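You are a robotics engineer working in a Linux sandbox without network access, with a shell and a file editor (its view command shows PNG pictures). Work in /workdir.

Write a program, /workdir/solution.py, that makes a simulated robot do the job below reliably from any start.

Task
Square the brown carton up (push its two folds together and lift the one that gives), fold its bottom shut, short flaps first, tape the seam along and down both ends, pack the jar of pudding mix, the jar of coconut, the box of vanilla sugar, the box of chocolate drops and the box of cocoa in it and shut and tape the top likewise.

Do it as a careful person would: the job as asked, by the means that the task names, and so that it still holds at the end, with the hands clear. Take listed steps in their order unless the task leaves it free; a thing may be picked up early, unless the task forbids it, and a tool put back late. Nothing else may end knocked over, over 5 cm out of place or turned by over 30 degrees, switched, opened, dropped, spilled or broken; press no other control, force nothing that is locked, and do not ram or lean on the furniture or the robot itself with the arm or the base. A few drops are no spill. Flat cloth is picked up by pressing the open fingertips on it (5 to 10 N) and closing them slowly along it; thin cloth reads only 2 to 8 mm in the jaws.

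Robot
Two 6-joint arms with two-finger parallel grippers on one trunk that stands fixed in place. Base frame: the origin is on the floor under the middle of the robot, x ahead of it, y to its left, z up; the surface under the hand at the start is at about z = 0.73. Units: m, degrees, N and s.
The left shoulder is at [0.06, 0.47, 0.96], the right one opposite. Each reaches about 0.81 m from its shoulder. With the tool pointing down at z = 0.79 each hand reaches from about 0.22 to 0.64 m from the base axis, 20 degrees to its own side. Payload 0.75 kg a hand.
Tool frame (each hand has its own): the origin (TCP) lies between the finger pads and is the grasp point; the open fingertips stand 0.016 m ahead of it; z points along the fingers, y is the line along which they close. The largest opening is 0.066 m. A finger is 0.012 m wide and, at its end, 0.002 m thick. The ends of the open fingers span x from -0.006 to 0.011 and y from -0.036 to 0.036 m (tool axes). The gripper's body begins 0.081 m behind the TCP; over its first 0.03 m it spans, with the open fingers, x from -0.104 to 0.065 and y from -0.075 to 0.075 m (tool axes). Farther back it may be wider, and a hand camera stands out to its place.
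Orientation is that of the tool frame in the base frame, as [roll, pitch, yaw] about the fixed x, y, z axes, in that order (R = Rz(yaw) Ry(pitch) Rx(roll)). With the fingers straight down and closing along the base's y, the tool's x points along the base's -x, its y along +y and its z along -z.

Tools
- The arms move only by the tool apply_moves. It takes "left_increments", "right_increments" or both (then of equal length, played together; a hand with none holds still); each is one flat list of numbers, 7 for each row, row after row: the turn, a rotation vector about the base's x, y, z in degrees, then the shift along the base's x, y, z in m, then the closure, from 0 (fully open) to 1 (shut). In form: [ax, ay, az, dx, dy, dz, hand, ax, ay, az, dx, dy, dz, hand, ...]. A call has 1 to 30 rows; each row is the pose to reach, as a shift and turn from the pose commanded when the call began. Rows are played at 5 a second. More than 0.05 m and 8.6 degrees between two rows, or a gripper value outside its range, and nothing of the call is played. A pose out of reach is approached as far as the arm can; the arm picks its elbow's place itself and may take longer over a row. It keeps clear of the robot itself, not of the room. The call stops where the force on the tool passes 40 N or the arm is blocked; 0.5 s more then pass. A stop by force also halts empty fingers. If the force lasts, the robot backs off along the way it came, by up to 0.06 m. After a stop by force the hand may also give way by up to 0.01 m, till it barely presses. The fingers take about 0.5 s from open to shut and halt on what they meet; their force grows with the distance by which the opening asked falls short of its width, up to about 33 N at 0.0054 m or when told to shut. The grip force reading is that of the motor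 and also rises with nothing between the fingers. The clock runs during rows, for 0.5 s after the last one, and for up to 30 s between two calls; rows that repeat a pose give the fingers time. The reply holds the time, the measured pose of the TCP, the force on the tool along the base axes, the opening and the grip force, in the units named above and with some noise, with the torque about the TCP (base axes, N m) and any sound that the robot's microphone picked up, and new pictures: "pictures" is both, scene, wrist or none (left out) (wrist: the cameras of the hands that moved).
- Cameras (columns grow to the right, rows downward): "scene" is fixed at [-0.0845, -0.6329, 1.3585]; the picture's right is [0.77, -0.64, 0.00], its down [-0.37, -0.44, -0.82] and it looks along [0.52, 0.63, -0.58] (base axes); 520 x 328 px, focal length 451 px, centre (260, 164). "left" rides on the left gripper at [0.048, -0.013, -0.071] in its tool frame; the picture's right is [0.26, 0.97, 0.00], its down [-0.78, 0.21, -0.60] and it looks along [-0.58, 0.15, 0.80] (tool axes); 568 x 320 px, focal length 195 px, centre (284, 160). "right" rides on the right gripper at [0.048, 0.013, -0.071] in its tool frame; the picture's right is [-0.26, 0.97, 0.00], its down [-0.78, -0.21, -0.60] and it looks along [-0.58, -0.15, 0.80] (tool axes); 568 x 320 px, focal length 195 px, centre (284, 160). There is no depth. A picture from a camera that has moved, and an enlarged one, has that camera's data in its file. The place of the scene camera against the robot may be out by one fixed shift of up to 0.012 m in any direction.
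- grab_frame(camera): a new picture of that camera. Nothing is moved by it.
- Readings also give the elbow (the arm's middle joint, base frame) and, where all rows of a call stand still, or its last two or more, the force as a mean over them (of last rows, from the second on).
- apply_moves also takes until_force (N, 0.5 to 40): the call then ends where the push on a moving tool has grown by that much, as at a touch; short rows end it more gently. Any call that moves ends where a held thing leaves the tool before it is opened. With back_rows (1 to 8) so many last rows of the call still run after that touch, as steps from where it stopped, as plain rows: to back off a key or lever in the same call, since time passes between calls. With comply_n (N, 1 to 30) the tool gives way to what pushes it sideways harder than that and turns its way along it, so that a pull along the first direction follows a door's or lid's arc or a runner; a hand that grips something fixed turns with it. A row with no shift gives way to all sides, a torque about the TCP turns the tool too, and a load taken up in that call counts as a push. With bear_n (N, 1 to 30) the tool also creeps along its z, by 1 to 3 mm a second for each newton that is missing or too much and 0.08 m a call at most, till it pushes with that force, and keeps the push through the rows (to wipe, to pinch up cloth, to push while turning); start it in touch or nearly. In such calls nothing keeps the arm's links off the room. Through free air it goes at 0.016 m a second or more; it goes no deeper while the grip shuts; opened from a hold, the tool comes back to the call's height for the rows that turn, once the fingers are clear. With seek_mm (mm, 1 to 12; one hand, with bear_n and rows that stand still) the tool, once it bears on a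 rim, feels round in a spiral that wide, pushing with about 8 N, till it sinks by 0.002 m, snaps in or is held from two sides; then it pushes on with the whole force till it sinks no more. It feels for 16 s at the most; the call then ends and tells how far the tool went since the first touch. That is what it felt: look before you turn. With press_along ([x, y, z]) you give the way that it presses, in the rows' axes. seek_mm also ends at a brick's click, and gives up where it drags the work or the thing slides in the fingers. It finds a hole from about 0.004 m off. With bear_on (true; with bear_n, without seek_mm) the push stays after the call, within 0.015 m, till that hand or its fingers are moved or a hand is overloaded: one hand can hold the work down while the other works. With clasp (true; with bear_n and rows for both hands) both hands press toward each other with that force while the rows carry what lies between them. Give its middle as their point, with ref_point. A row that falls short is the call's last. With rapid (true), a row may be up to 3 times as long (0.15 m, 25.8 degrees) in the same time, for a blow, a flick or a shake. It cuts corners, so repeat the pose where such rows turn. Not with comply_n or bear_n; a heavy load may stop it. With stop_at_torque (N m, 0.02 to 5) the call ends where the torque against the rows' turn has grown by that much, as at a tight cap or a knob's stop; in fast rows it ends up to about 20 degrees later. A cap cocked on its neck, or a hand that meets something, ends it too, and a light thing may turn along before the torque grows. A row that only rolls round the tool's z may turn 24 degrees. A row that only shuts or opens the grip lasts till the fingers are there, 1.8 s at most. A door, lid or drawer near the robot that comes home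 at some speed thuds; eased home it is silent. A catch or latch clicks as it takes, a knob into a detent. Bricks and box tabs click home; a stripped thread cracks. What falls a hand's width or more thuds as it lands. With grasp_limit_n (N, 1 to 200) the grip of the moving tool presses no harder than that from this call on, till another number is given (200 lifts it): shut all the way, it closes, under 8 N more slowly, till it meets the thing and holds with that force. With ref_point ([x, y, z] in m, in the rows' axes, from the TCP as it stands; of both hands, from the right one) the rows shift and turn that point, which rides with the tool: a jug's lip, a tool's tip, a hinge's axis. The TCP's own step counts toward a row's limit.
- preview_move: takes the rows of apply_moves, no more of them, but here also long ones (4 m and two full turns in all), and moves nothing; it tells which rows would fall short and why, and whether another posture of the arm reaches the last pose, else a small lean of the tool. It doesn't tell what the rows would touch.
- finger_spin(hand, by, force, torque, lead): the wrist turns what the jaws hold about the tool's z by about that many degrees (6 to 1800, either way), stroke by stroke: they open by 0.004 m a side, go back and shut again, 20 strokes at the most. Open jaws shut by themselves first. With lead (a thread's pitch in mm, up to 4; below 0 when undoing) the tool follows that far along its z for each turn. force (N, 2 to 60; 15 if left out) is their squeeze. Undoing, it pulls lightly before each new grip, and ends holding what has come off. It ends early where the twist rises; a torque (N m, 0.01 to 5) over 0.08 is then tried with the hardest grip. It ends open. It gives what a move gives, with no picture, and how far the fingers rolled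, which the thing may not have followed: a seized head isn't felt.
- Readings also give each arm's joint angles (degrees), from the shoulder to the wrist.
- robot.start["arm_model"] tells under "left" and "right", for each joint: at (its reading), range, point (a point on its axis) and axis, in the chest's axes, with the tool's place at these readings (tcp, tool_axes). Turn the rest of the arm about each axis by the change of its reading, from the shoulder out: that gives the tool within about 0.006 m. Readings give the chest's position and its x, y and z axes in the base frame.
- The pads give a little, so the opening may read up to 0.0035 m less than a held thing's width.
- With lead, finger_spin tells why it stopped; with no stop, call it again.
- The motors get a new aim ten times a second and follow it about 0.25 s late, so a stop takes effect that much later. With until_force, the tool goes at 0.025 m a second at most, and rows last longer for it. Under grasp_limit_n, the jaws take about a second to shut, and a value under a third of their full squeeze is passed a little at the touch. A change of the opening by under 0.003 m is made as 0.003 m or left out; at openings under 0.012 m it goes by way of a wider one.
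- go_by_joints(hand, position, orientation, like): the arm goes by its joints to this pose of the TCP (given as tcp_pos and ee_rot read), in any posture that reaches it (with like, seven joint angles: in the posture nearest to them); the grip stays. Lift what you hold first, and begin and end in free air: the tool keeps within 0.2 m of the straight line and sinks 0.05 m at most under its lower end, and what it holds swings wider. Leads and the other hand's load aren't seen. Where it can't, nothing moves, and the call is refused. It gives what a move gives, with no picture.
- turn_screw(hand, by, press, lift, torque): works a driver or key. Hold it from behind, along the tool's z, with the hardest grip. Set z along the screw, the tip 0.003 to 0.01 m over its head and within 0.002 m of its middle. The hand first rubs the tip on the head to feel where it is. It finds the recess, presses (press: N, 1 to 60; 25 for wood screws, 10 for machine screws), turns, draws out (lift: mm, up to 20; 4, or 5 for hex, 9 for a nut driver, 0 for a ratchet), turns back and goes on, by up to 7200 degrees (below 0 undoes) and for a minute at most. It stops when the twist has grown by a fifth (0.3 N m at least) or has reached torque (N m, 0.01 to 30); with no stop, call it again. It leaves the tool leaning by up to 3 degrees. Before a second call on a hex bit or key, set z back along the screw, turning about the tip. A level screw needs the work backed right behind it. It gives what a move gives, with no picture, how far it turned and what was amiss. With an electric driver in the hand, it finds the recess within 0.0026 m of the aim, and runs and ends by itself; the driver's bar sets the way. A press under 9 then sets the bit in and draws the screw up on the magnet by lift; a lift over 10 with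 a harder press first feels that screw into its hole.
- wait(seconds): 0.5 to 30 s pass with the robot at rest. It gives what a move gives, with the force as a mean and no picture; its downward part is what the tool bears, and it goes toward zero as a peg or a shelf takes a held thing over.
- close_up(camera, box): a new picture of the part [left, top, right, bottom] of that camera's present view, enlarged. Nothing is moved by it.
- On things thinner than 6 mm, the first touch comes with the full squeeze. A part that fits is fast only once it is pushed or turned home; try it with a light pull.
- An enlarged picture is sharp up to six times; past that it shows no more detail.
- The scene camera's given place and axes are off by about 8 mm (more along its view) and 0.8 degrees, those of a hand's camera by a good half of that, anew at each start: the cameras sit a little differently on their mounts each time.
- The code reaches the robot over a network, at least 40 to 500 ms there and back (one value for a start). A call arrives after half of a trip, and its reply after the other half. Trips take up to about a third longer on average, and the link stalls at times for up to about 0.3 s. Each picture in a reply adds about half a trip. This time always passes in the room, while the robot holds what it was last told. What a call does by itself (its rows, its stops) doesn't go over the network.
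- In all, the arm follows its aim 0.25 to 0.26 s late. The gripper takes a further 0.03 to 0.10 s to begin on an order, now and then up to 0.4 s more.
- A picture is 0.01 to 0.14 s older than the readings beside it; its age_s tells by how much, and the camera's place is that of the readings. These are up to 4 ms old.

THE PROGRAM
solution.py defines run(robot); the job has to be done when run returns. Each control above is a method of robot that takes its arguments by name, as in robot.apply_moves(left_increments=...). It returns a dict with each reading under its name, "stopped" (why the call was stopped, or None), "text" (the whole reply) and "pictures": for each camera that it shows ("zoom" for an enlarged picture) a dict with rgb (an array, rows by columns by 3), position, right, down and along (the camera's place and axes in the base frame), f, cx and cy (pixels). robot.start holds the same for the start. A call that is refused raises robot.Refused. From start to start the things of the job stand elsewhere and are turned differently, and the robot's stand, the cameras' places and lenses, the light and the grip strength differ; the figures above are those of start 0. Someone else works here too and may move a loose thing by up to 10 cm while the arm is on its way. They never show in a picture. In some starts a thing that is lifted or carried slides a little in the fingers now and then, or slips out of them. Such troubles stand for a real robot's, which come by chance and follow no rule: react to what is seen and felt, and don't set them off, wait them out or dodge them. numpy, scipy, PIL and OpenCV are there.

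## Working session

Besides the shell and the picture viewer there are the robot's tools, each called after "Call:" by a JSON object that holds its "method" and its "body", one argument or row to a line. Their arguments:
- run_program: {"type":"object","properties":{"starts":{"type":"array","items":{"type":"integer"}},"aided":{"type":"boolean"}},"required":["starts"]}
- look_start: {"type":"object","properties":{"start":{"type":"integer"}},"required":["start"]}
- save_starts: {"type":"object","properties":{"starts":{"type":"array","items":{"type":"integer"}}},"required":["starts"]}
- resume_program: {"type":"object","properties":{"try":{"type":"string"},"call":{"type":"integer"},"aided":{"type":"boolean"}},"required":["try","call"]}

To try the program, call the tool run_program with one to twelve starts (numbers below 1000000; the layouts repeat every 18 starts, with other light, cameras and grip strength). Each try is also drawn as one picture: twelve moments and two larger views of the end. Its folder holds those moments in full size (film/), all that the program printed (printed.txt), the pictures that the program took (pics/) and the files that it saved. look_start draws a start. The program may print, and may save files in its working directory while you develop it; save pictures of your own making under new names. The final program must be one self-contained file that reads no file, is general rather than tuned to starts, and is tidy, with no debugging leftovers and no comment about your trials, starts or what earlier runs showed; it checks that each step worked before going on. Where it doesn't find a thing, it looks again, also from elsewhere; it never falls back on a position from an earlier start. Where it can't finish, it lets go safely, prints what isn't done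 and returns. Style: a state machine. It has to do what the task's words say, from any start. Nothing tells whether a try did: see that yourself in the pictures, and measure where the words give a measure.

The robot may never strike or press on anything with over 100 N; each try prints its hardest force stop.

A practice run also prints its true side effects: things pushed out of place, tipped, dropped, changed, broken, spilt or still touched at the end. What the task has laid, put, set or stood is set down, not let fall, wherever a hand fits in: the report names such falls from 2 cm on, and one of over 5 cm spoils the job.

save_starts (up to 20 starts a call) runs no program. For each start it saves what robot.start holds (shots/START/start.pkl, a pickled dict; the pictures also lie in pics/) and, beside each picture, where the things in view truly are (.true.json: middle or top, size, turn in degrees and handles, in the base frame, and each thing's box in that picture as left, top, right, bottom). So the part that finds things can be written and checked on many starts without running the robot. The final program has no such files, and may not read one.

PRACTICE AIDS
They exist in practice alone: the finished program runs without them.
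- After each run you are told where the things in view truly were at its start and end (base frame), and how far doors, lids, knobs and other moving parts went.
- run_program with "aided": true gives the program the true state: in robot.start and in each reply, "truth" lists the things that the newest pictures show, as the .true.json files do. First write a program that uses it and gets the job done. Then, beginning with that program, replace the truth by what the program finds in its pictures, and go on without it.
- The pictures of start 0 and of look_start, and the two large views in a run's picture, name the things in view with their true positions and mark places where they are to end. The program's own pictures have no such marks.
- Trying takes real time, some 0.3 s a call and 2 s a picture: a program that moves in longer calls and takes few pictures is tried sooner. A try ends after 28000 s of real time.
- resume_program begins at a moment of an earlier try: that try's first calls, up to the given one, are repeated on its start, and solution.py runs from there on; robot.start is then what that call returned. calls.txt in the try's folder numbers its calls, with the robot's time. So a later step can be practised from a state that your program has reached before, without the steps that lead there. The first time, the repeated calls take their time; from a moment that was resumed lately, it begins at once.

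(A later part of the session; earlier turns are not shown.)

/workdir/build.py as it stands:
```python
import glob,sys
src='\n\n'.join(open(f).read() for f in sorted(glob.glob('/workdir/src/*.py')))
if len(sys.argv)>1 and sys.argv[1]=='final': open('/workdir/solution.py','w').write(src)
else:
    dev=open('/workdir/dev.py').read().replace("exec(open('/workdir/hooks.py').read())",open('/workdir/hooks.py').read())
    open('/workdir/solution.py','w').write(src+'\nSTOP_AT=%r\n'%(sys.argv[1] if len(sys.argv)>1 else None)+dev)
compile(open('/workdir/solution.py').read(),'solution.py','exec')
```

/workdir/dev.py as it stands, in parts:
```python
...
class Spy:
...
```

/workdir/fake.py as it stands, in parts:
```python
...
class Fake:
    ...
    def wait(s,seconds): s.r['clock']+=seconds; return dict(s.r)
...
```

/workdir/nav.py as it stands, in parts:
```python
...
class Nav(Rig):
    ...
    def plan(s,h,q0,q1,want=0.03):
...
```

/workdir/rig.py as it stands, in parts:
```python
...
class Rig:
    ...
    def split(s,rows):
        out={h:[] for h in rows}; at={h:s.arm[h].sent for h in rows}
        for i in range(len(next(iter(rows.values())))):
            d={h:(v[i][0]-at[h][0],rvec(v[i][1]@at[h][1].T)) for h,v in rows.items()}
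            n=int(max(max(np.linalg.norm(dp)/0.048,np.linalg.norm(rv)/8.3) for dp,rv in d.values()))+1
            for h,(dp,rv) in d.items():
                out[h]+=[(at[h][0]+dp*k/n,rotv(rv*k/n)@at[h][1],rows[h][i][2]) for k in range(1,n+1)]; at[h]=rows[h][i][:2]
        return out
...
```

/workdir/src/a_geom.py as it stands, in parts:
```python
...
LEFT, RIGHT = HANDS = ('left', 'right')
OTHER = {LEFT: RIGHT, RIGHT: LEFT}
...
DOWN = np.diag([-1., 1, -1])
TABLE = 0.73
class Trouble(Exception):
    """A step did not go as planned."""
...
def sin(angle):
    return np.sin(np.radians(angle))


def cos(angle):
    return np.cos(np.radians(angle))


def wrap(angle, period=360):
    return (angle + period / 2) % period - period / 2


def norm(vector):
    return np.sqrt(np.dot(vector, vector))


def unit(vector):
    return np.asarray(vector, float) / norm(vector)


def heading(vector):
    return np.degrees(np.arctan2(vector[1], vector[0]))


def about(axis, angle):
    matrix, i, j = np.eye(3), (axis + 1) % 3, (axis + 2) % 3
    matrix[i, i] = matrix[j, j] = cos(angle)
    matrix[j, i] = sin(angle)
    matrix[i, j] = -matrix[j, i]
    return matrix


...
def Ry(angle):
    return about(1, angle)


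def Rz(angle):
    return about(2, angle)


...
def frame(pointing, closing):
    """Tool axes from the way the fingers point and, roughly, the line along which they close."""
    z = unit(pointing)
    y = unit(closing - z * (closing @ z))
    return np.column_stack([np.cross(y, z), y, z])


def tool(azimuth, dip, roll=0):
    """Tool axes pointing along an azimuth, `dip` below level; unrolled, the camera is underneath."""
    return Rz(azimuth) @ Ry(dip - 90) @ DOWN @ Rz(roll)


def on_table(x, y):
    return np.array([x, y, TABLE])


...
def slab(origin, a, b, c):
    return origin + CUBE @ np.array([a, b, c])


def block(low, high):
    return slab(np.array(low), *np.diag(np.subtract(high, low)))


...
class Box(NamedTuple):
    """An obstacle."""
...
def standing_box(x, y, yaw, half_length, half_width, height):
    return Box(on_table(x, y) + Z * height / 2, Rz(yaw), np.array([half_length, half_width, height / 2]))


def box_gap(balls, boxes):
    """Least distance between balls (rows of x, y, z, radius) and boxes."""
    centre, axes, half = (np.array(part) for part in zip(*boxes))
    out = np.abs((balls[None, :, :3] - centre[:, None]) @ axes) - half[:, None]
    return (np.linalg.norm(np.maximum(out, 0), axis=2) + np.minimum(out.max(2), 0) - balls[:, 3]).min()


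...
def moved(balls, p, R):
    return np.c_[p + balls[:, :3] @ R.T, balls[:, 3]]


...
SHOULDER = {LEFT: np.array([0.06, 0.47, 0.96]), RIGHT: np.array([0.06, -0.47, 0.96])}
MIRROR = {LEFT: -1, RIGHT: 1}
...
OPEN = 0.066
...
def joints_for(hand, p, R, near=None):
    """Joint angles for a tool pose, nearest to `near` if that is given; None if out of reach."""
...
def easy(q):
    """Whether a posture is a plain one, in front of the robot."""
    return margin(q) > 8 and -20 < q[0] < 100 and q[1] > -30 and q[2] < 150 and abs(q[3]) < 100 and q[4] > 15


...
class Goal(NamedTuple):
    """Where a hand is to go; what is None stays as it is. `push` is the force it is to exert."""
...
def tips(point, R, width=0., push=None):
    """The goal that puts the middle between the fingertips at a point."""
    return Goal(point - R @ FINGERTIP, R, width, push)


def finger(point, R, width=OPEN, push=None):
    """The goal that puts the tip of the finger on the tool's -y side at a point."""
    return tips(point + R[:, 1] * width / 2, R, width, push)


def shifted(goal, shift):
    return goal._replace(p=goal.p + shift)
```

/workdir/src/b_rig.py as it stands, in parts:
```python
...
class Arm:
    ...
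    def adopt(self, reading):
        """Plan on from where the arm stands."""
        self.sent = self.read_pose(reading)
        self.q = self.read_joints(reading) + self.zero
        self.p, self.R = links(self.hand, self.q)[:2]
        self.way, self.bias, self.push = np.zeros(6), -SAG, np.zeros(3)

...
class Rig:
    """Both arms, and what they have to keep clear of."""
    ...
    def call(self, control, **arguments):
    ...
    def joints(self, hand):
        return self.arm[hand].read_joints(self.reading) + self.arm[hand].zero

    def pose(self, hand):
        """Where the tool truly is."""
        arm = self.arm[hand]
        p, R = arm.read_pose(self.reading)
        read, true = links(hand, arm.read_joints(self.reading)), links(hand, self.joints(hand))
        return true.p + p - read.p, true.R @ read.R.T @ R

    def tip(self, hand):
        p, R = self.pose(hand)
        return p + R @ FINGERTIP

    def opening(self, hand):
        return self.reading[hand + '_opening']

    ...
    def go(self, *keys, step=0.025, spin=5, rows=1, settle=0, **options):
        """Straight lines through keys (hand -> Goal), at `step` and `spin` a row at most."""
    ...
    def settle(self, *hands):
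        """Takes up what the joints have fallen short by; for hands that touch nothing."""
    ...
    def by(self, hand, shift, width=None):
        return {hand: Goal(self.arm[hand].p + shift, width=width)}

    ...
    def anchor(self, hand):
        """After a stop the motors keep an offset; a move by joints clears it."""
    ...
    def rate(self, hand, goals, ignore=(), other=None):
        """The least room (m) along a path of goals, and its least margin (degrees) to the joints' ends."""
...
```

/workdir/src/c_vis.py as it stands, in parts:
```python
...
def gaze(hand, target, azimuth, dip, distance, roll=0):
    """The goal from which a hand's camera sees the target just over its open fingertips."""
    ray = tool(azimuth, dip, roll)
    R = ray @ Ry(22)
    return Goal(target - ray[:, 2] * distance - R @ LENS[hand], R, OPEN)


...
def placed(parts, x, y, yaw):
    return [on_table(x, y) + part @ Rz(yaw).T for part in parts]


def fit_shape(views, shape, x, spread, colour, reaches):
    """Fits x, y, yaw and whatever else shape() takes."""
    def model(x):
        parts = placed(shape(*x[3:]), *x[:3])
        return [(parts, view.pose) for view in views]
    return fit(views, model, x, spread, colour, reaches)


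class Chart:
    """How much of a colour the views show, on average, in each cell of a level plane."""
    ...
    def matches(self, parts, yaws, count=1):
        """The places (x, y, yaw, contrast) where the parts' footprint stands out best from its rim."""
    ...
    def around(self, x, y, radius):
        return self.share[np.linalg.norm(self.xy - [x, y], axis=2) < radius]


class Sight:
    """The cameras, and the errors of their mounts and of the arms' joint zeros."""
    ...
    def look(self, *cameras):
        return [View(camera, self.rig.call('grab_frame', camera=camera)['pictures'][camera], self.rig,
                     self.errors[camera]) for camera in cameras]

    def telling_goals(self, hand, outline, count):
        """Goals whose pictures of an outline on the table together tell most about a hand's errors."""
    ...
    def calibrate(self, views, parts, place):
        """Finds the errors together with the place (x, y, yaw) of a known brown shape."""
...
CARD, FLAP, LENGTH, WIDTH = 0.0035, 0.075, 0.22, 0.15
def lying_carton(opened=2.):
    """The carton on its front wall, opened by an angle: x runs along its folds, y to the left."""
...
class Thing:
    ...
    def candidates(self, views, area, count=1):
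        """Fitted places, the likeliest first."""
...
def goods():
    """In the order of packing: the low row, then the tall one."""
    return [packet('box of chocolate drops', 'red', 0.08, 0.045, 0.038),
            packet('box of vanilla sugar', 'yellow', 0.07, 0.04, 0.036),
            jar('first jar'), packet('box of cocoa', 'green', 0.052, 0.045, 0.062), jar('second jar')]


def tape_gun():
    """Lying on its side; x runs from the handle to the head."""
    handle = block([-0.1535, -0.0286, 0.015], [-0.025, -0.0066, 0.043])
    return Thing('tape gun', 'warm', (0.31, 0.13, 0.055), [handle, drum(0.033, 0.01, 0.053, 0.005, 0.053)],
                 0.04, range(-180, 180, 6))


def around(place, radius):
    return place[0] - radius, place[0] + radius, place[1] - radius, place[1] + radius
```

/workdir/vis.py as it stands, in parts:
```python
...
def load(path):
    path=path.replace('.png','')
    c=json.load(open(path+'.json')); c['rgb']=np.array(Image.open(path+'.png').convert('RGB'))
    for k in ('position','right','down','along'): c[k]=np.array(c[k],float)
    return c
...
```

```bash
cd /workdir
cat >> src/c_vis.py <<'E'


def standing_carton(wall_top, shear=0., short_a=0., short_b=0., long_a=0., long_b=0.):
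    """The carton on one end, x along its seam; flaps 'a' are at +x and +y, 'b' opposite."""
    along, across = X * (LENGTH / 2 + CARD), (Y + X * np.radians(shear)) * (WIDTH / 2 + CARD)
    parts = [slab(-along - across, 2 * along, 2 * across, Z * wall_top)]
    for out, half, hinge, height, angle in ((X, across, along, -CARD, short_a), (-X, across, -along, -CARD, short_b),
                                            (Y, along, across, 0, long_a), (-Y, along, -across, 0, long_b)):
        half = half - unit(half) * (CARD + 0.002)
        parts.append(slab(hinge - out * CARD - half + Z * (wall_top + height), 2 * half,
                          (Z * cos(angle) - out * sin(angle)) * FLAP, (out * cos(angle) + Z * sin(angle)) * CARD))
    return parts


class Carton:
    """What is known of the carton: how it rests, and the numbers of its shape and place."""
    HINGE = {'bottom up': 0.176, 'upright': 0.103}

    def __init__(self, rest, numbers):
        self.rest, self.numbers = rest, np.array(numbers, float)

    @property
    def origin(self):
        return on_table(*self.numbers[:2])

    @property
    def yaw(self):
        return self.numbers[2]

    @property
    def axes(self):
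        return Rz(self.yaw)

    @property
    def hinge(self):
        """The height of the upper long flaps' creases."""
        return self.HINGE[self.rest]

    def at(self, x, y, z):
        return self.origin + self.axes @ [x, y, z]

    def shape(self, *numbers):
        return lying_carton(*numbers) if self.rest == 'lying' else standing_carton(self.hinge, *numbers)

    def corners(self):
        return np.vstack(self.shape(*self.numbers[3:]))

    def box(self):
        low, high = self.corners().min(0), self.corners().max(0)
        return Box(self.at(*(low + high) / 2), self.axes, (high - low) / 2)

    def measure(self, views, spread):
        """Fits the numbers to pictures, searching more widely if the carton is not where it was."""
        spread = np.r_[0.015, 0.015, 5, spread]
        found = fit_shape(views, self.shape, self.numbers, spread, 'brown', [20, 12, 7, 4, 3])
        if found.quality < 0.7:
            level = min(self.box().half[2], 0.08)
            places = Chart(views, 'brown', level, around(self.numbers, 0.36)).matches(
                [self.corners()], self.yaw + np.arange(-60, 61, 6), 3)
            for *place, _ in places:
                again = fit_shape(views, self.shape, np.r_[place, self.numbers[3:]], spread * 2, 'brown',
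                                  [30, 20, 12, 7, 4, 3])
                found = max(found, again, key=lambda each: each.quality)
        good = found.quality > 0.55 and max(found.doubt[:2]) < 0.003
        if good:
            self.numbers = found.x
        return good
E
cat > src/d_job.py <<'E'
# ---------------------------------------------------------------- the job

WORK_AREA = (0.1, 0.85, -0.85, 0.75)
ATTEMPTS = 4


class Grasp(NamedTuple):
    """A way to take a thing: the hand's goal in the thing's own frame."""
    hand: str
    goal: Goal
    cost: float

    def at(self, p, R, back=0., width=None):
        axes = R @ self.goal.R
        return Goal(p + R @ self.goal.p - axes[:, 2] * back, axes, self.goal.width if width is None else width)


class Job:
    """The state machine. Each state is a method that returns the name of the next one."""

    def __init__(self, robot):
        self.rig = Rig(robot)
        self.sight = Sight(self.rig)
        self.goods, self.gun = goods(), tape_gun()
        self.carton = None
        self.holding = {}
        self.troubles = {}
        self.state = 'survey'

    def run(self):
        while self.state:
            self.step()

    def step(self):
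        try:
            self.state = getattr(self, self.state)()
        except Trouble as trouble:
            print(f'{self.state}: {trouble}')
            self.count(self.state)
            self.withdraw()

    def count(self, name, most=ATTEMPTS):
        self.troubles[name] = self.troubles.get(name, 0) + 1
        if self.troubles[name] > most:
            self.state = None

    def withdraw(self):
        """Gets both hands clear after trouble."""
        rig = self.rig
        for hand in HANDS:
            try:
                arm = rig.arm[hand]
                arm.adopt(rig.reading) if norm(rig.pose(hand)[0] - arm.p) > 0.03 else None
                if rig.room(hand, arm.q) < 0.04:
                    rig.go(rig.by(hand, -arm.R[:, 2] * 0.02), step=0.01)
                    rig.go(rig.by(hand, Z * 0.07 - arm.R[:, 2] * 0.04), step=0.015)
                rig.anchor(hand)
            except Trouble as trouble:
                print(f'withdrawing: {trouble}')

    # ------------------------------------------------------------ finding things

    def survey(self):
        """Finds everything on the table, and how far the arms and cameras are out."""
        rig, sight = self.rig, self.sight
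        rig.obstacles = {'table top': standing_box(0.5, 0, 0, 0.5, 1, 0.09),
                         'leaflet': standing_box(0.8, -0.25, 0, 0.22, 0.4, 0.27),
                         'wall': standing_box(0.3, -1, 0, 1, 0.27, 1)}
        rig.travel({LEFT: gaze(LEFT, on_table(0.45, 0.3), -10, 65, 0.4),
                    RIGHT: gaze(RIGHT, on_table(0.45, -0.42), 10, 65, 0.4)})
        views = sight.look('scene', *HANDS)
        flat = lying_carton()
        place, = Chart(views, 'brown', 0.005, (0.1, 0.75, -0.7, 0.3)).matches([np.vstack(flat)], range(-48, 49, 4))
        rim = np.array([[x, y, 0.005] for x in np.linspace(-0.125, 0.125, 4) for y in np.linspace(-0.26, 0.11, 5)
                        if abs(x) > 0.12 or abs(y + 0.075) > 0.18])
        extra = {RIGHT: [(0.5, -0.58, -10)], LEFT: [(0.52, 0.08, -45), (0.45, 0.5, 5)]}
        for hand in (RIGHT, LEFT):
            goals = sight.telling_goals(hand, placed([rim], *place[:3])[0], 6)
            for goal in goals + [gaze(hand, on_table(x, y), azimuth, 60, 0.33) for x, y, azimuth in extra[hand]]:
                rig.travel({hand: goal})
                views += sight.look(hand)
        self.carton = Carton('lying', [*sight.calibrate(views, flat, place), 2])
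        self.find_things(views)
        self.choose_places()
        return 'clear'

    def find_things(self, views):
        x, y = self.carton.origin[:2]
        options = [thing.candidates(views, (0.15, 0.8, y - 0.05, 0.65), 4 if thing.colour == 'yellow' else 1)
                   for thing in self.goods]
        apart = [fits for fits in itertools.product(*options)
                 if all(norm(a.x[:2] - b.x[:2]) > 0.04 for a, b in itertools.combinations(fits, 2))]
        if not apart:
            raise Trouble('the goods cannot be told apart')
        fits = max(apart, key=lambda fits: sum(found.quality for found in fits))
        fits += (self.gun.candidates(views, (0.15, 0.8, -0.9, y - 0.2), 3)[0],)
        for thing, found in zip(self.goods + [self.gun], fits):
            if found.quality < 0.35:
                raise Trouble(f'the {thing.name} is not to be seen')
            thing.place = found.x
        pictures = [block([-0.015, -0.2, 0], [0.015, 0.2, 0])]
        row, = Chart(views, 'brown', 0.055, (x + 0.17, 0.95, y - 0.55, y + 0.4)).matches(pictures, range(-39, 40, 3))
        leaning = Rz(row[2]) @ Ry(32)
        self.rig.obstacles = {
            'leaflet': Box(on_table(*row[:2]) + Z * 0.055 + leaning @ [0.05, 0, 0.09], leaning, np.array([0.05, 0.215, 0.16])),
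            'wall': standing_box(0.3, self.gun.place[1] - 0.47, 0, 1, 0.3, 1), 'carton': self.carton.box(),
            **{thing.name: thing.box() for thing in self.goods + [self.gun]}}
        self.bare = Chart(views, 'bare', 0, WORK_AREA)

    def choose_places(self):
        """Where the carton is opened, where it is shut and taped, and where it is packed."""
        bare, leaflet = self.bare, [self.rig.obstacles['leaflet']]
        middle = np.abs(bare.xy[:, 0, 1]) < 0.2
        self.edge = bare.xy[0, np.argmax(np.median(bare.share[middle], axis=0) > 0.6), 0]
        y = max(-0.15, self.gun.place[1] + 0.39)

        def free(x, balls):
            return x < 0.385 or box_gap(np.array(balls) + [x, y, TABLE, 0], leaflet) > 0.015

        far = np.arange(np.clip(self.edge + 0.16, 0.43, 0.47), 0.37, -0.01)
        x = next(x for x in far if free(x, [[0.125, v, 0.005, 0] for v in np.arange(-0.26, 0.12, 0.04)]))
        self.opening_place = np.array([x, y, 0])
        y = min(y, -0.13)
        far = np.arange(np.clip(self.edge + 0.135, 0.41, 0.455), 0.37, -0.01)
        x = next(x for x in far if free(x, [[0.135, 0.01, 0.01, 0], [0.17, -0.1, 0.16, 0.055]]))
        self.work_place = np.array([x, y, 150])
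        x = np.clip(self.edge + 0.13, 0.37, 0.45)
        self.packing_place = np.array([x, SHOULDER[LEFT][1] - np.sqrt(0.54 ** 2 - (x - SHOULDER[LEFT][0]) ** 2), 140])

    def viewpoint(self, hand, target, distance, other, swing=0, dips=(50, 38, 62, 28, 74)):
        """A goal in free air from which a hand's camera sees a target."""
        for more, aside, dip in itertools.product((0, 0.06, 0.12, 0.2), (0, 20, -20, 40, -40), dips):
            goal = gaze(hand, target, heading(target - SHOULDER[hand]) + swing + aside, dip, distance + more)
            q = joints_for(hand, goal.p, goal.R)
            if easy(q) and q[2] > 40 and self.rig.room(hand, q, other) > 0.04:
                return goal
        raise Trouble(f'the {hand} hand finds no place to look from')

    def inspect(self, spread=1):
        """Measures the carton with all three cameras, from other places if need be."""
        rig, carton, views = self.rig, self.carton, []
        for distance, swing in ((0.3, 0), (0.38, 25), (0.34, -25)):
            box, goals, other = carton.box(), {}, None
            for hand in HANDS:
                goals[hand] = self.viewpoint(hand, box.centre, distance + box.half[2] / 2, other, swing)
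                other = rig.arm[hand].balls(joints_for(hand, *goals[hand][:2]), OPEN)
            rig.travel(goals)
            views += self.sight.look('scene', *HANDS)
            if carton.measure(views, spread):
                rig.obstacles['carton'] = carton.box()
                return carton
        raise Trouble('the carton cannot be made out')

    def sees(self, thing, views, reach=0.16):
        """Looks for a thing where it was, then round about."""
        found = fit_shape(views, lambda: thing.marks, thing.place, [0.008, 0.008, 8], thing.colour, [12, 7, 4, 3])
        if found.quality < 0.6:
            others = [other.place[:2] for other in self.goods if other is not thing and other.place is not None]
            fits = [each for each in thing.candidates(views, around(thing.place, reach + thing.size[0] / 2), 3)
                    if all(norm(each.x[:2] - place) > 0.035 for place in others)]
            found = max(fits + [found], key=lambda each: each.quality)
        if found.quality > 0.5:
            thing.place = found.x
            self.rig.obstacles[thing.name] = thing.box()
        return found.quality > 0.5

    def search(self, thing, hand):
        """Looks for a thing from farther off and from other sides."""
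        rig, views = self.rig, self.sight.look('scene')
        for swing in (0, 35, -35):
            other = rig.arm[OTHER[hand]].balls(rig.arm[OTHER[hand]].q)
            rig.travel({hand: self.viewpoint(hand, on_table(*thing.place[:2]), 0.3, other, swing, (65, 50, 40))})
            views += self.sight.look(hand)
            if len(views) > 2 and self.sees(thing, views, 0.25):
                return
        raise Trouble(f'the {thing.name} is not to be seen')

    # ------------------------------------------------------------ handling the goods

    def grasps(self, thing, hand, leans=(0, 12, -12, 25, -25, 38, -38, 50, -50), skews=(0, 12, -12, 24, -24)):
        """The ways in which a hand can take one of the goods, the best first."""
        length, width, height = thing.size
        is_round, found = len(thing.yaws) == 1, []
        lines = [(a, 0) for a in range(0, 360, 20)] if is_round else list(itertools.product((0, 180), skews))
        middle, origin = Z * (height - (0.02 if height < 0.05 else 0.024)), on_table(*thing.place[:2])
        for (line, skew), lean in itertools.product(lines, leans):
            R = Rz(line) @ Ry(lean) @ DOWN
            grasp = Grasp(hand, tips(middle + R[:, 2] * abs(lean) / 6000, R, min(OPEN, width + 0.022 + abs(skew) / 2000)), 0)
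            axes = Rz(thing.place[2] + skew)
            path = [grasp.at(origin, axes, back) for back in (0.07, 0.03, 0)]
            room, spare = self.rig.rate(hand, path + [shifted(path[-1], Z * 0.07)], ignore=[thing.name])
            if room > 0.002 and spare > 8:
                q = joints_for(hand, *path[-1][:2])
                cost = (abs(lean) + abs(skew) * 1.5 + abs(q[5]) / 8 + abs(q[3]) / 4 + max(0, 25 - spare) * 2
                        + max(0, 0.014 - room) * 4000 + max(0, 20 - q[4]))
                found.append((grasp._replace(cost=cost), skew))
        return sorted(found, key=lambda each: each[0].cost)

    def pick(self, thing, choose):
        """Takes a thing by the grasp that choose() gives, after a last look from just over it."""
        rig = self.rig
        for _ in range(4):
            grasp, skew = choose()
            hand, was = grasp.hand, thing.place
            rig.travel({hand: grasp.at(on_table(*was[:2]), Rz(was[2] + skew), 0.07, OPEN)}, settle=1)
            if not self.sees(thing, self.sight.look(hand)):
                self.search(thing, hand)
            elif norm(thing.place[:2] - was[:2]) < 0.012 and (len(thing.yaws) == 1 or abs(thing.place[2] - was[2]) < 10):
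                break
        else:
            raise Trouble(f'the {thing.name} does not stay where it is')
        yaw = was[2] if len(thing.yaws) == 1 else thing.place[2]
        origin, axes = on_table(*thing.place[:2]), Rz(yaw + skew)
        rig.go({hand: grasp.at(origin, axes, 0.035)}, step=0.015, settle=1)
        rig.go({hand: grasp.at(origin, axes)}, step=0.012)
        p, R = rig.pose(hand)
        if norm(p - rig.arm[hand].p) > 0.012 or abs(rig.grip(hand, 0) - thing.size[1]) > 0.008:
            rig.grip(hand, OPEN)
            raise Trouble(f'the {thing.name} is not in the fingers')
        del rig.obstacles[thing.name]
        balls = [[x * (thing.size[0] / 2 - 0.018), y * (thing.size[1] / 2 - 0.018), z, 0.02]
                 for x in (-1, 1) for y in (-1, 1) for z in (0.02, thing.size[2] - 0.02)]
        rig.arm[hand].load = moved(np.array(balls), -grasp.goal.p @ grasp.goal.R, grasp.goal.R.T)
        self.holding[hand] = thing
        rig.go(rig.by(hand, Z * 0.07), step=0.015)
        self.check_hold(hand)
        return grasp

    def check_hold(self, hand):
        if self.rig.opening(hand) < 0.015:
            raise Trouble(f'the {self.holding[hand].name} has slipped from the fingers')

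    def let_go(self, hand, width):
        self.rig.grip(hand, width)
        self.rig.arm[hand].load = np.zeros((0, 4))
        return self.holding.pop(hand)

    def in_the_way(self, thing):
        x, y = thing.place[:2]
        return y < self.packing_place[1] + 0.23 or norm(thing.place[:2] - SHOULDER[LEFT][:2]) > 0.56

    def free_spots(self, thing, hand):
        """Bare spots for a thing: out of the way, or, from the right hand, within the left one's reach."""
        others = [box for name, box in self.rig.obstacles.items() if name != thing.name]
        spots = []
        for x, y in itertools.product(np.arange(self.edge + 0.05, 0.6, 0.02), np.arange(-0.1, 0.68, 0.02)):
            reach = norm([x, y] - SHOULDER[LEFT][:2])
            suits = (0.27 < reach < 0.52 and y > self.packing_place[1] + 0.26) if hand == LEFT else (
                reach < 0.64 and norm([x, y] - SHOULDER[RIGHT][:2]) < 0.66)
            if suits:
                gap = box_gap(np.array([[x, y, TABLE + 0.01, 0.04]]), others)
                if gap > 0.01 and (hand == RIGHT or self.bare.around(x, y, 0.045).mean() > 0.8):
                    spots.append((y * 0.3 + abs(reach - 0.42) * 0.5 + max(0, 0.045 - gap) * 8, x, y))
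        return [spot[1:] for spot in sorted(spots)]

    def clear(self):
        """Puts one of the goods aside that stand where the carton is to be worked on."""
        rig = self.rig
        waiting = [thing for thing in self.goods if thing.place is not None and self.in_the_way(thing)]
        if not waiting:
            return 'position'
        waiting.sort(key=lambda thing: norm(thing.place[:2] - SHOULDER[LEFT][:2]))
        thing, hand = next(((thing, hand) for hand in HANDS for thing in waiting if self.grasps(thing, hand)), (None,) * 2)
        if thing is None:
            raise Trouble(f'no hand can take the {waiting[0].name}')
        self.stand_by(OTHER[hand])
        grasp = self.pick(thing, lambda: first(self.grasps(thing, hand), f'the {thing.name} cannot be grasped'))
        held_yaw = heading(rig.arm[hand].R @ grasp.goal.R.T @ X)
        for (x, y), more in itertools.product(self.free_spots(thing, hand), (0, 30, -30, 60, -60)):
            yaw = held_yaw + heading([x, y] - SHOULDER[hand][:2]) - heading(rig.arm[hand].p - SHOULDER[hand]) + more
            down = grasp.at(on_table(x, y), Rz(yaw), width=0)
            away = grasp.at(on_table(x, y), Rz(yaw), 0.07)
            room, spare = rig.rate(hand, [shifted(down, Z * 0.06), shifted(down, Z * 0.015)._replace(width=OPEN), away])
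            if room > 0.012 and spare > 12:
                break
        else:
            raise Trouble(f'there is no room for the {thing.name}')
        rig.travel({hand: shifted(down, Z * 0.06)}, settle=1)
        self.check_hold(hand)
        rig.go({hand: shifted(down, Z * 0.01)}, step=0.015)
        rig.go({hand: shifted(down, -Z * 0.002)}, step=0.006)
        thing.place = np.array([x, y, yaw])
        self.let_go(hand, grasp.goal.width)
        rig.obstacles[thing.name] = thing.box()
        rig.go({hand: away}, step=0.02)
        return 'clear'

    def stand_by(self, hand):
        """Takes a hand back to its own side."""
        p = SHOULDER[hand] + [0.28, 0.03 * MIRROR[hand], 0.03]
        if norm(self.rig.arm[hand].p - p) > 0.16:
            self.rig.travel({hand: Goal(p, tool(0, 80))})

    # ------------------------------------------------------------ squaring the carton up

    def position(self):
        """Slides the flat carton, under two fingertips, to where both hands have room."""
        rig, carton = self.rig, self.inspect()
        error = self.opening_place - carton.numbers[:3]
        if norm(error[:2]) < 0.015 and abs(error[2]) < 5:
            return 'pry'
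        self.count('slide')
        self.stand_by(LEFT)

        def press(part, height, force=0):
            x, y, yaw = carton.numbers[:3] + error * [min(1, part * 1.3), min(1, part * 1.3), part]
            return {RIGHT: tips(on_table(x, y) + Rz(yaw) @ [0, -0.09, height], Rz(yaw) @ DOWN, OPEN, -Z * force)}

        rig.travel(press(0, 0.04), settle=1)
        rig.go(press(0, 0.012), press(0, 0.005, 7), step=0.008)
        rig.go(*[press(part, 0.005, 7) for part in (0.25, 0.5, 0.75, 1)], step=0.012, spin=3)
        rig.go(press(1, 0.02), press(1, 0.07))
        carton.numbers[:3] = self.opening_place
        rig.obstacles['carton'] = carton.box()
        return 'position'

    def pry(self):
        """One fingertip pins the lower layer at the left fold; another lifts the right fold."""
        rig, carton = self.rig, self.carton
        at, (u, v, _) = carton.at, carton.axes.T
        pinning, lifting = frame(u * 0.5 - v * 0.26 - Z * 0.83, u), frame(v * cos(52) - Z * sin(52), v)

        def pin(x, z):
            return {LEFT: tips(at(x, 0.02, z), pinning)}

        def lift(angle, under=0.018):
            return {RIGHT: tips(at(-0.11, -0.11 - WIDTH * cos(angle) + under, WIDTH * sin(angle) - 0.008), lifting)}

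        def low(y, z):
            return {RIGHT: tips(at(-0.112, y, z), lifting)}

        rig.travel({**pin(-0.14, 0.05), **low(-0.277, 0.05)})
        rig.go({**pin(-0.14, 0.012), **low(-0.277, 0.012)}, settle=1)
        rig.go({**pin(-0.14, -0.005), **low(-0.277, -0.003)}, step=0.005)
        table = rig.tip(LEFT)[2] - TABLE
        note('touch', table, rig.tip(RIGHT)[2] - TABLE)
        rig.go(pin(-0.137, table + 0.011), pin(-0.134, table + 0.0065), step=0.004, settle=2)
        note('over', rig.tip(LEFT)[2] - TABLE - table)
        rig.go(pin(-0.12, table + 0.0065), step=0.004)
        note('push', (rig.tip(LEFT) - carton.origin) @ carton.axes - Z * table)
        rig.go(pin(-0.122, table - 0.01), step=0.004)
        note('pin', (rig.tip(LEFT) - carton.origin) @ carton.axes - Z * table)
        rig.go(low(-0.25, 0), step=0.005)
        rig.go(*map(lift, (10, 20, 30, 40, 50)), step=0.006)
        note('lifted')
        rig.wait(2)
        rig.go(lift(40, 0.01), lift(30, 0), lift(22, -0.025), low(-0.29, 0.11), step=0.01)
        rig.go(pin(-0.14, 0.012), pin(-0.16, 0.07), step=0.012)
        carton.numbers[3] = 17
        rig.obstacles['carton'] = carton.box()
        return 'judge_opening'

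    def judge_opening(self):
        opened = self.inspect(15).numbers[3]
        following = 'position' if opened < 9 else 'squeeze' if opened < 50 else 'overbend' if opened < 86 else 'stand'
        self.count('to ' + following)
        return following if self.state else None

    def astride(self, angle, inward=0., lower=0.):
        """The right hand's goal with its open fingers astride the carton's upper right fold."""
        carton = self.carton
        y = -0.11 - WIDTH * cos(angle) - CARD * sin(angle) + 0.02 / np.tan(np.radians(max(angle, 72)))
        v = carton.axes[:, 1]
        return {RIGHT: finger(carton.at(0, y + inward, WIDTH * sin(angle) - 0.013 - lower), frame(v * cos(72) - Z * sin(72), v))}

    def squeeze(self):
        """Pushes the two folds together until the walls stand up."""
        rig, carton = self.rig, self.carton
        opened, v = carton.numbers[3], carton.axes[:, 1]

        def stop(y, z):
            return {LEFT: tips(carton.at(0, y, z), frame(-v * cos(52) - Z * sin(52), v))}

        def both(angle):
            return {**stop(0.111, -0.003), **self.astride(angle, np.interp(angle, [15, 30, 90], [0.005, 0.012, 0.006]),
                                                          np.interp(angle, [60, 90], [0, 0.012]))}

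        rig.travel({**stop(0.13, 0.06), **self.astride(opened, -0.022, -0.06)}, settle=1)
        rig.go({**stop(0.125, 0.002), **self.astride(opened, -0.022)}, step=0.015)
        rig.go(both(opened), step=0.006)
        rig.go(*map(both, np.arange(opened + 3, 91, 3)))
        note('squeezed')
        rig.wait(3)
        rig.go(*map(both, (84, 78, 72)), {**stop(0.17, 0.09), **self.astride(66, -0.015, -0.03)})
        rig.go(self.astride(60, -0.04, -0.08))
        carton.numbers[3] = 55
        rig.obstacles['carton'] = carton.box()
        return 'judge_opening'

    def overbend(self):
        """Bends the folds well past square and holds them there, since they spring back."""
        rig, opened = self.rig, self.carton.numbers[3]
        self.stand_by(LEFT)
        rig.travel(self.astride(opened - 4, 0, -0.05), settle=1)
        rig.go(self.astride(opened - 4, 0, -0.01), self.astride(opened - 2), self.astride(opened, 0, 0.012),
               *[self.astride(angle, 0, 0.014) for angle in np.arange(opened + 2, 136, 3)], step=0.008)
        note('bent')
        rig.wait(22)
        rig.go(*[self.astride(angle, 0, 0.005) for angle in range(135, 85, -4)], self.astride(80, 0, -0.01),
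               self.astride(78, 0, -0.05))
        self.carton.numbers[3] = 91
        rig.obstacles['carton'] = self.carton.box()
        return 'judge_opening'

    def stand(self):
        """Takes the carton by its upper bottom flap and stands it bottom up at the work place."""
        rig, carton = self.rig, self.carton
        self.stand_by(LEFT)
        grip = np.array([-0.088, -WIDTH * cos(carton.numbers[3]), 0.1555])
        middle = np.array([0, grip[1] / 2, 0.0785])

        def carry(R, tilt, part, yaw, width=0., back=0., lift=0.012):
            axes = Rz(carton.yaw + (yaw - carton.yaw) * part) @ Ry(tilt)
            start = carton.at(*middle)
            centre = start + (on_table(*self.work_place[:2]) - start) * min(1, tilt / 90)
            centre[2] = TABLE + 0.1255 * sin(tilt) + 0.0785 * cos(tilt) + lift
            return tips(centre + axes @ (grip - middle - R[:, 2] * back), axes @ R, width)

        plans = []
        for azimuth, side, yaw in itertools.product((0, 15, 30, -15), (-Z, Z), self.work_place[2] - np.array([90, 270])):
            R = frame(Rz(azimuth) @ X, side)
            reach = [carry(R, 0, 0, yaw, 0.04, back, lift) for back, lift in ((0.055, 0.03), (0.055, 0), (0, 0))]
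            swing = [carry(R, tilt, 0, yaw) for tilt in range(5, 91, 5)]
            swing += [carry(R, 90, part, yaw) for part in np.linspace(0.1, 1, 10)]
            away = carry(R, 90, 1, yaw, 0.035, 0.055, 0)
            room, spare = rig.rate(RIGHT, reach + swing + [away], ignore=['carton'])
            plans.append((min(room, 0.02) * 1000 + min(spare, 25) - abs(azimuth) / 10, reach, swing, away))
        merit, reach, swing, away = max(plans, key=lambda plan: plan[0])
        note('merits', np.round([plan[0] for plan in plans]))
        rig.travel({RIGHT: reach[0]})
        rig.go({RIGHT: reach[1]}, settle=1)
        rig.go({RIGHT: reach[2]}, step=0.015, settle=1)
        note('pinch', rig.grip(RIGHT, 0))
        rig.go(*[{RIGHT: goal} for goal in swing])
        note('hanging')
        rig.go(rig.by(RIGHT, -Z * 0.014), step=0.005)
        rig.grip(RIGHT, 0.035)
        rig.go({RIGHT: away}, step=0.015)
        self.carton = Carton('bottom up', [*self.work_place, 0, 0, 0, 0, 0])
        rig.obstacles['carton'] = self.carton.box()
        return 'fold_shorts'

    def fold_shorts(self):
        self.inspect([3, 5, 5, 5, 5])
        return None


def first(options, complaint):
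    if not options:
        raise Trouble(complaint)
    return options[0]
E
cat > hooks.py <<'E'
def resumed(job): pass
def flap_truth(spy, fresh=6):
    o = {}
    for k, t in spy.truth.items():
        if 'now' in t and 'carton' in k and t['at'] > spy.n - fresh:
            w = k.split()[2:]
            if w[1] == 'wall': o['w'] = round(180 - t['now'], 1) if w[0] == 'back' else t['now']
            elif abs(t['now']) > 0.3: o[w[0][0] + w[1][0].upper()] = t['now']
    return o
def true_carton(spy, fresh=6):
    th = flap_truth(spy, 999).get('w', 2.)
    d = np.array([0, -cos(th), sin(th)]); n = np.array([0, sin(th), cos(th)]); h = Z * CARD; V = Y * 0.11; A = []; B = []
    M = {'front': (h / 2, -Z, 0.0505), 'back': (h * 1.5 + 0.15 * d, Z, 0.0505), 'left': (h + V + 0.075 * d + 0.00175 * n, n, 0.047), 'right': (h - V + 0.075 * d - 0.00175 * n, -n, 0.047)}
    for k, t in spy.truth.items():
        if 'now' in t and 'carton' in k and t['at'] > spy.n - fresh:
            w = k.split()[2:]; c, n, e = M[w[0]]
            if w[1] == 'wall': A.append(c); B.append(t['centre']); continue
            sg = 1 if w[1] == 'top' else -1
            A += [c + sg * e * X, c + sg * (e + 0.0375 * cos(t['now'])) * X - n * 0.0375 * sin(t['now'])]; B += [t['pivot'], t['centre']]
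    if len(A) < 5: return None
    A = np.array(A); B = np.array(B); G = Rotation.align_vectors(B - B.mean(0), A - A.mean(0))[0].as_matrix(); C = B.mean(0) - G @ A.mean(0)
    if abs(G[2, 0]) < 0.7: return np.r_[C[:2], heading(G[:, 0]), np.degrees(np.arccos(min(1, G[2, 2])))]
    mid = C + G @ (M['front'][0] + M['back'][0]) / 2
    return np.r_[mid[:2], (heading(G[:, 1]) - 45) % 180 + 45, np.degrees(np.arccos(min(1, abs(G[2, 0]))))]
def note(tag, *values, look=True):
    rig = JOB.rig; spy = rig.robot; s = ''
    if look and spy.truth and not OFFLINE:
        rig.call('grab_frame', camera='scene'); t = true_carton(spy, 1); s = ' '.join(f'{k}={v}' for k, v in sorted(flap_truth(spy, 1).items())) + f' at {t}'
    mm = lambda v: (np.asarray(v) * 1000).round(1) if np.abs(v).max() < 0.3 else np.round(v, 2)
    lag = [((rig.pose(h)[0] - rig.arm[h].p) * 1000).round() for h in HANDS]
    print('  ', tag, f'#{spy.n}', *map(mm, values), '|', s, '| lag', *lag, 'F', *[round(norm(rig.reading[h + '_wrist_force'])) for h in HANDS])
OFFLINE = False
def thing_error(spy, t):
    c = [v for k, v in spy.truth.items() if t.name.split()[-1] in k]
    if not c or t.place is None: return 'unknown'
    v = min(c, key=lambda v: norm(v['centre'][:2] - t.place[:2]))
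    return f"{((t.place[:2] - v['centre'][:2]) * 1000).round()} {0 if 'jar' in t.name else wrap(t.place[2] - v['yaw'], 180):.1f} tilt {v['tilt']}"
_fit = fit; LAST = []
def fit(views, model, x, spread, colour, reaches):
    f = _fit(views, model, x, spread, colour, reaches); LAST.append(f)
    if len(x) > 20: print('calibration quality', round(f.quality, 2), 'L', f.x[3:9].round(1), (f.x[9:12]*1000).round(), 'R', f.x[15:21].round(1), (f.x[21:24]*1000).round())
    return f
def bare_views(views):
    for v in views: v.scores = {}; vars(v).pop('colours', None)
    return views
_find = Job.find_things
def find_things(job, views):
    pickle.dump((bare_views(views), job.carton, job.sight.errors, job.rig.robot.truth, job.rig.robot.log), open('survey.pkl', 'wb')); _find(job, views)
Job.find_things = find_things
_measure = Carton.measure
def measure(c, views, spread):
    LAST.clear(); was = c.numbers.copy(); good = _measure(c, views, spread); f = max(LAST, key=lambda f: f.quality); spy = JOB.rig.robot; t = true_carton(spy, 3) if spy.truth else None
    print('   measured', f'#{spy.n}', good, f'q {f.quality:.2f}/{len(LAST)}', f.x[:2], f.x[2:].round(1), 'doubt', (f.doubt[:2] * 1000).round(1), *(() if t is None else ('err', ((f.x[:3] - t[:3]) * [1000, 1000, 1]).round(1), ' '.join(f'{k}={v}' for k, v in sorted(flap_truth(spy, 3).items())))))
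    pickle.dump((bare_views(views), c.rest, was, spread, f), open(f'm{spy.n}.pkl', 'wb'))
    return good
Carton.measure = measure
_sees = Job.sees
def sees(job, thing, views, reach=0.16):
    LAST.clear(); was = thing.place; good = _sees(job, thing, views, reach); spy = job.rig.robot
    print('   sees', f'#{spy.n}', thing.name, good, f'q {LAST[0].quality:.2f}/{len(LAST)} moved', ((thing.place - was) * [1000, 1000, 1]).round(), 'err', thing_error(spy, thing))
    if len(LAST) > 1: pickle.dump((bare_views(views), thing, was), open(f's{spy.n}.pkl', 'wb'))
    return good
Job.sees = sees
_travel = Rig.travel
def travel(rig, goals, settle=0):
    _travel(rig, goals, 0)
    for h in goals: a = rig.arm[h]; rig.robot.log.append((h, a.q.copy(), rig.joints(h) - a.q, a.way.copy(), rig.reading[h + '_wrist_force']))
    for _ in range(settle): rig.settle(*goals)
Rig.travel = travel
def after(job, state):
    spy = job.rig.robot
    if state == 'survey' and spy.truth and job.state == 'clear':
        print('  ', '; '.join(f'{t.name.split()[-1]} {thing_error(spy, t)[:-7]}' for t in job.goods + [job.gun]))
        t = spy.truth.get('carton leaflet'); b = job.rig.obstacles['leaflet']
        print('   leaflet', (b.centre - b.axes @ [0.05, 0, 0.155])[:2], round(heading(b.axes[:, 0])), t and ((np.array(t['centre']) - Rz(t['yaw'] + 90)[:, 0] * 0.0965)[:2], t['yaw'] + 90), 'edge', round(job.edge, 3), job.opening_place, job.work_place, job.packing_place)
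E
python build.py
cat > t18.py <<'E'
from fake import *
import time,sys
S.OFFLINE=True
views,c,err,truth,log=pickle.load(open('runs/067_start7/survey.pkl','rb'))
f=Fake(7); j=S.JOB=S.Job(S.Spy(f)); j.rig.robot.truth=truth; j.carton=S.Carton('lying',[*c,2]); t=time.time()
S._find(j,views); j.choose_places(); j.state='clear'; S.after(j,'survey'); print(time.time()-t)
S.Job.sees=lambda *a:True; S.Carton.measure=lambda *a:True; S.Job.check_hold=lambda *a:None
g=S.Rig.grip; S.Rig.grip=lambda r,h,w:g(r,h,w)*0+0.047
while j.state: s=j.state; t=time.time(); j.step(); print(s,round(f.r['clock']),round(time.time()-t,1),[t.place.round(2) for t in j.goods] if s=='clear' else '')
E
python t18.py
```

```text
   drops [ 9. -2.] 0.6; sugar [10. -6.] 2.1; jar [ 9. -1.] 0.0; cocoa [10. -3.] -0.2; jar [ 7. -3.] 0.0; gun [ 8. -6.] -0.1
   leaflet [ 0.778 -0.219] -36 None edge 0.156 [ 0.43 -0.15  0.  ] [  0.41  -0.15 150.  ] [  0.37    0.028 140.   ]
1.9116663932800293
clear 21 0.7 [array([ 0.45,  0.3 , 90.11]), array([  0.63,  -0.12, 137.06]), array([ 0.46,  0.05, -0.63]), array([ 0.39, -0.09, 63.78]), array([0.56, 0.12, 0.12])]
clear 43 0.6 [array([ 0.45,  0.3 , 90.11]), array([  0.63,  -0.12, 137.06]), array([ 0.49,  0.44, 42.03]), array([ 0.39, -0.09, 63.78]), array([0.56, 0.12, 0.12])]
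clear 65 0.5 [array([ 0.45,  0.3 , 90.11]), array([  0.63,  -0.12, 137.06]), array([ 0.49,  0.44, 42.03]), array([ 0.39, -0.09, 63.78]), array([0.33, 0.3 , 2.51])]
clear 88 0.4 [array([ 0.45,  0.3 , 90.11]), array([  0.63,  -0.12, 137.06]), array([ 0.49,  0.44, 42.03]), array([  0.57,   0.36, 135.42]), array([0.33, 0.3 , 2.51])]
clear: no hand can take the box of vanilla sugarTraceback (most recent call last):
  File "/workdir/solution.py", line 1020, in step
    self.state = getattr(self, self.state)()
                 ~~~~~~~~~~~~~~~~~~~~~~~~~^^
  File "/workdir/solution.py", line 1249, in clear
    raise Trouble(f'no hand can take the {waiting[0].name}')
solmod.Trouble: no hand can take the box of vanilla sugar

During handling of the above exception, another exception occurred:

Traceback (most recent call last):
  File "/workdir/t18.py", line 9, in <module>
    while j.state: s=j.state; t=time.time(); j.step(); print(s,round(f.r['clock']),round(time.time()-t,1),[t.place.round(2) for t in j.goods] if s=='clear' else '')
                                             ~~~~~~^^
  File "/workdir/solution.py", line 1024, in step
    self.withdraw()
    ~~~~~~~~~~~~~^^
  File "/workdir/solution.py", line 1041, in withdraw
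    rig.anchor(hand)
    ~~~~~~~~~~^^^^^^
  File "/workdir/solution.py", line 426, in anchor
    self.call('go_by_joints', hand=hand, position=aim.p.tolist(), like=np.insert(q, 2, 0).tolist(),
    ~~~~~~~~~^^^^^^^^^^^^^^^^^^^^^^^^^^^^^^^^^^^^^^^^^^^^^^^^^^^^^^^^^^^^^^^^^^^^^^^^^^^^^^^^^^^^^^
  File "/workdir/solution.py", line 327, in call
    reply = getattr(self.robot, control)(**arguments)
            ~~~~~~~^^^^^^^^^^^^^^^^^^^^^
  File "/workdir/solution.py", line 1453, in __getattr__
    f = getattr(s.r, k)
AttributeError: 'Fake' object has no attribute 'go_by_joints'
```

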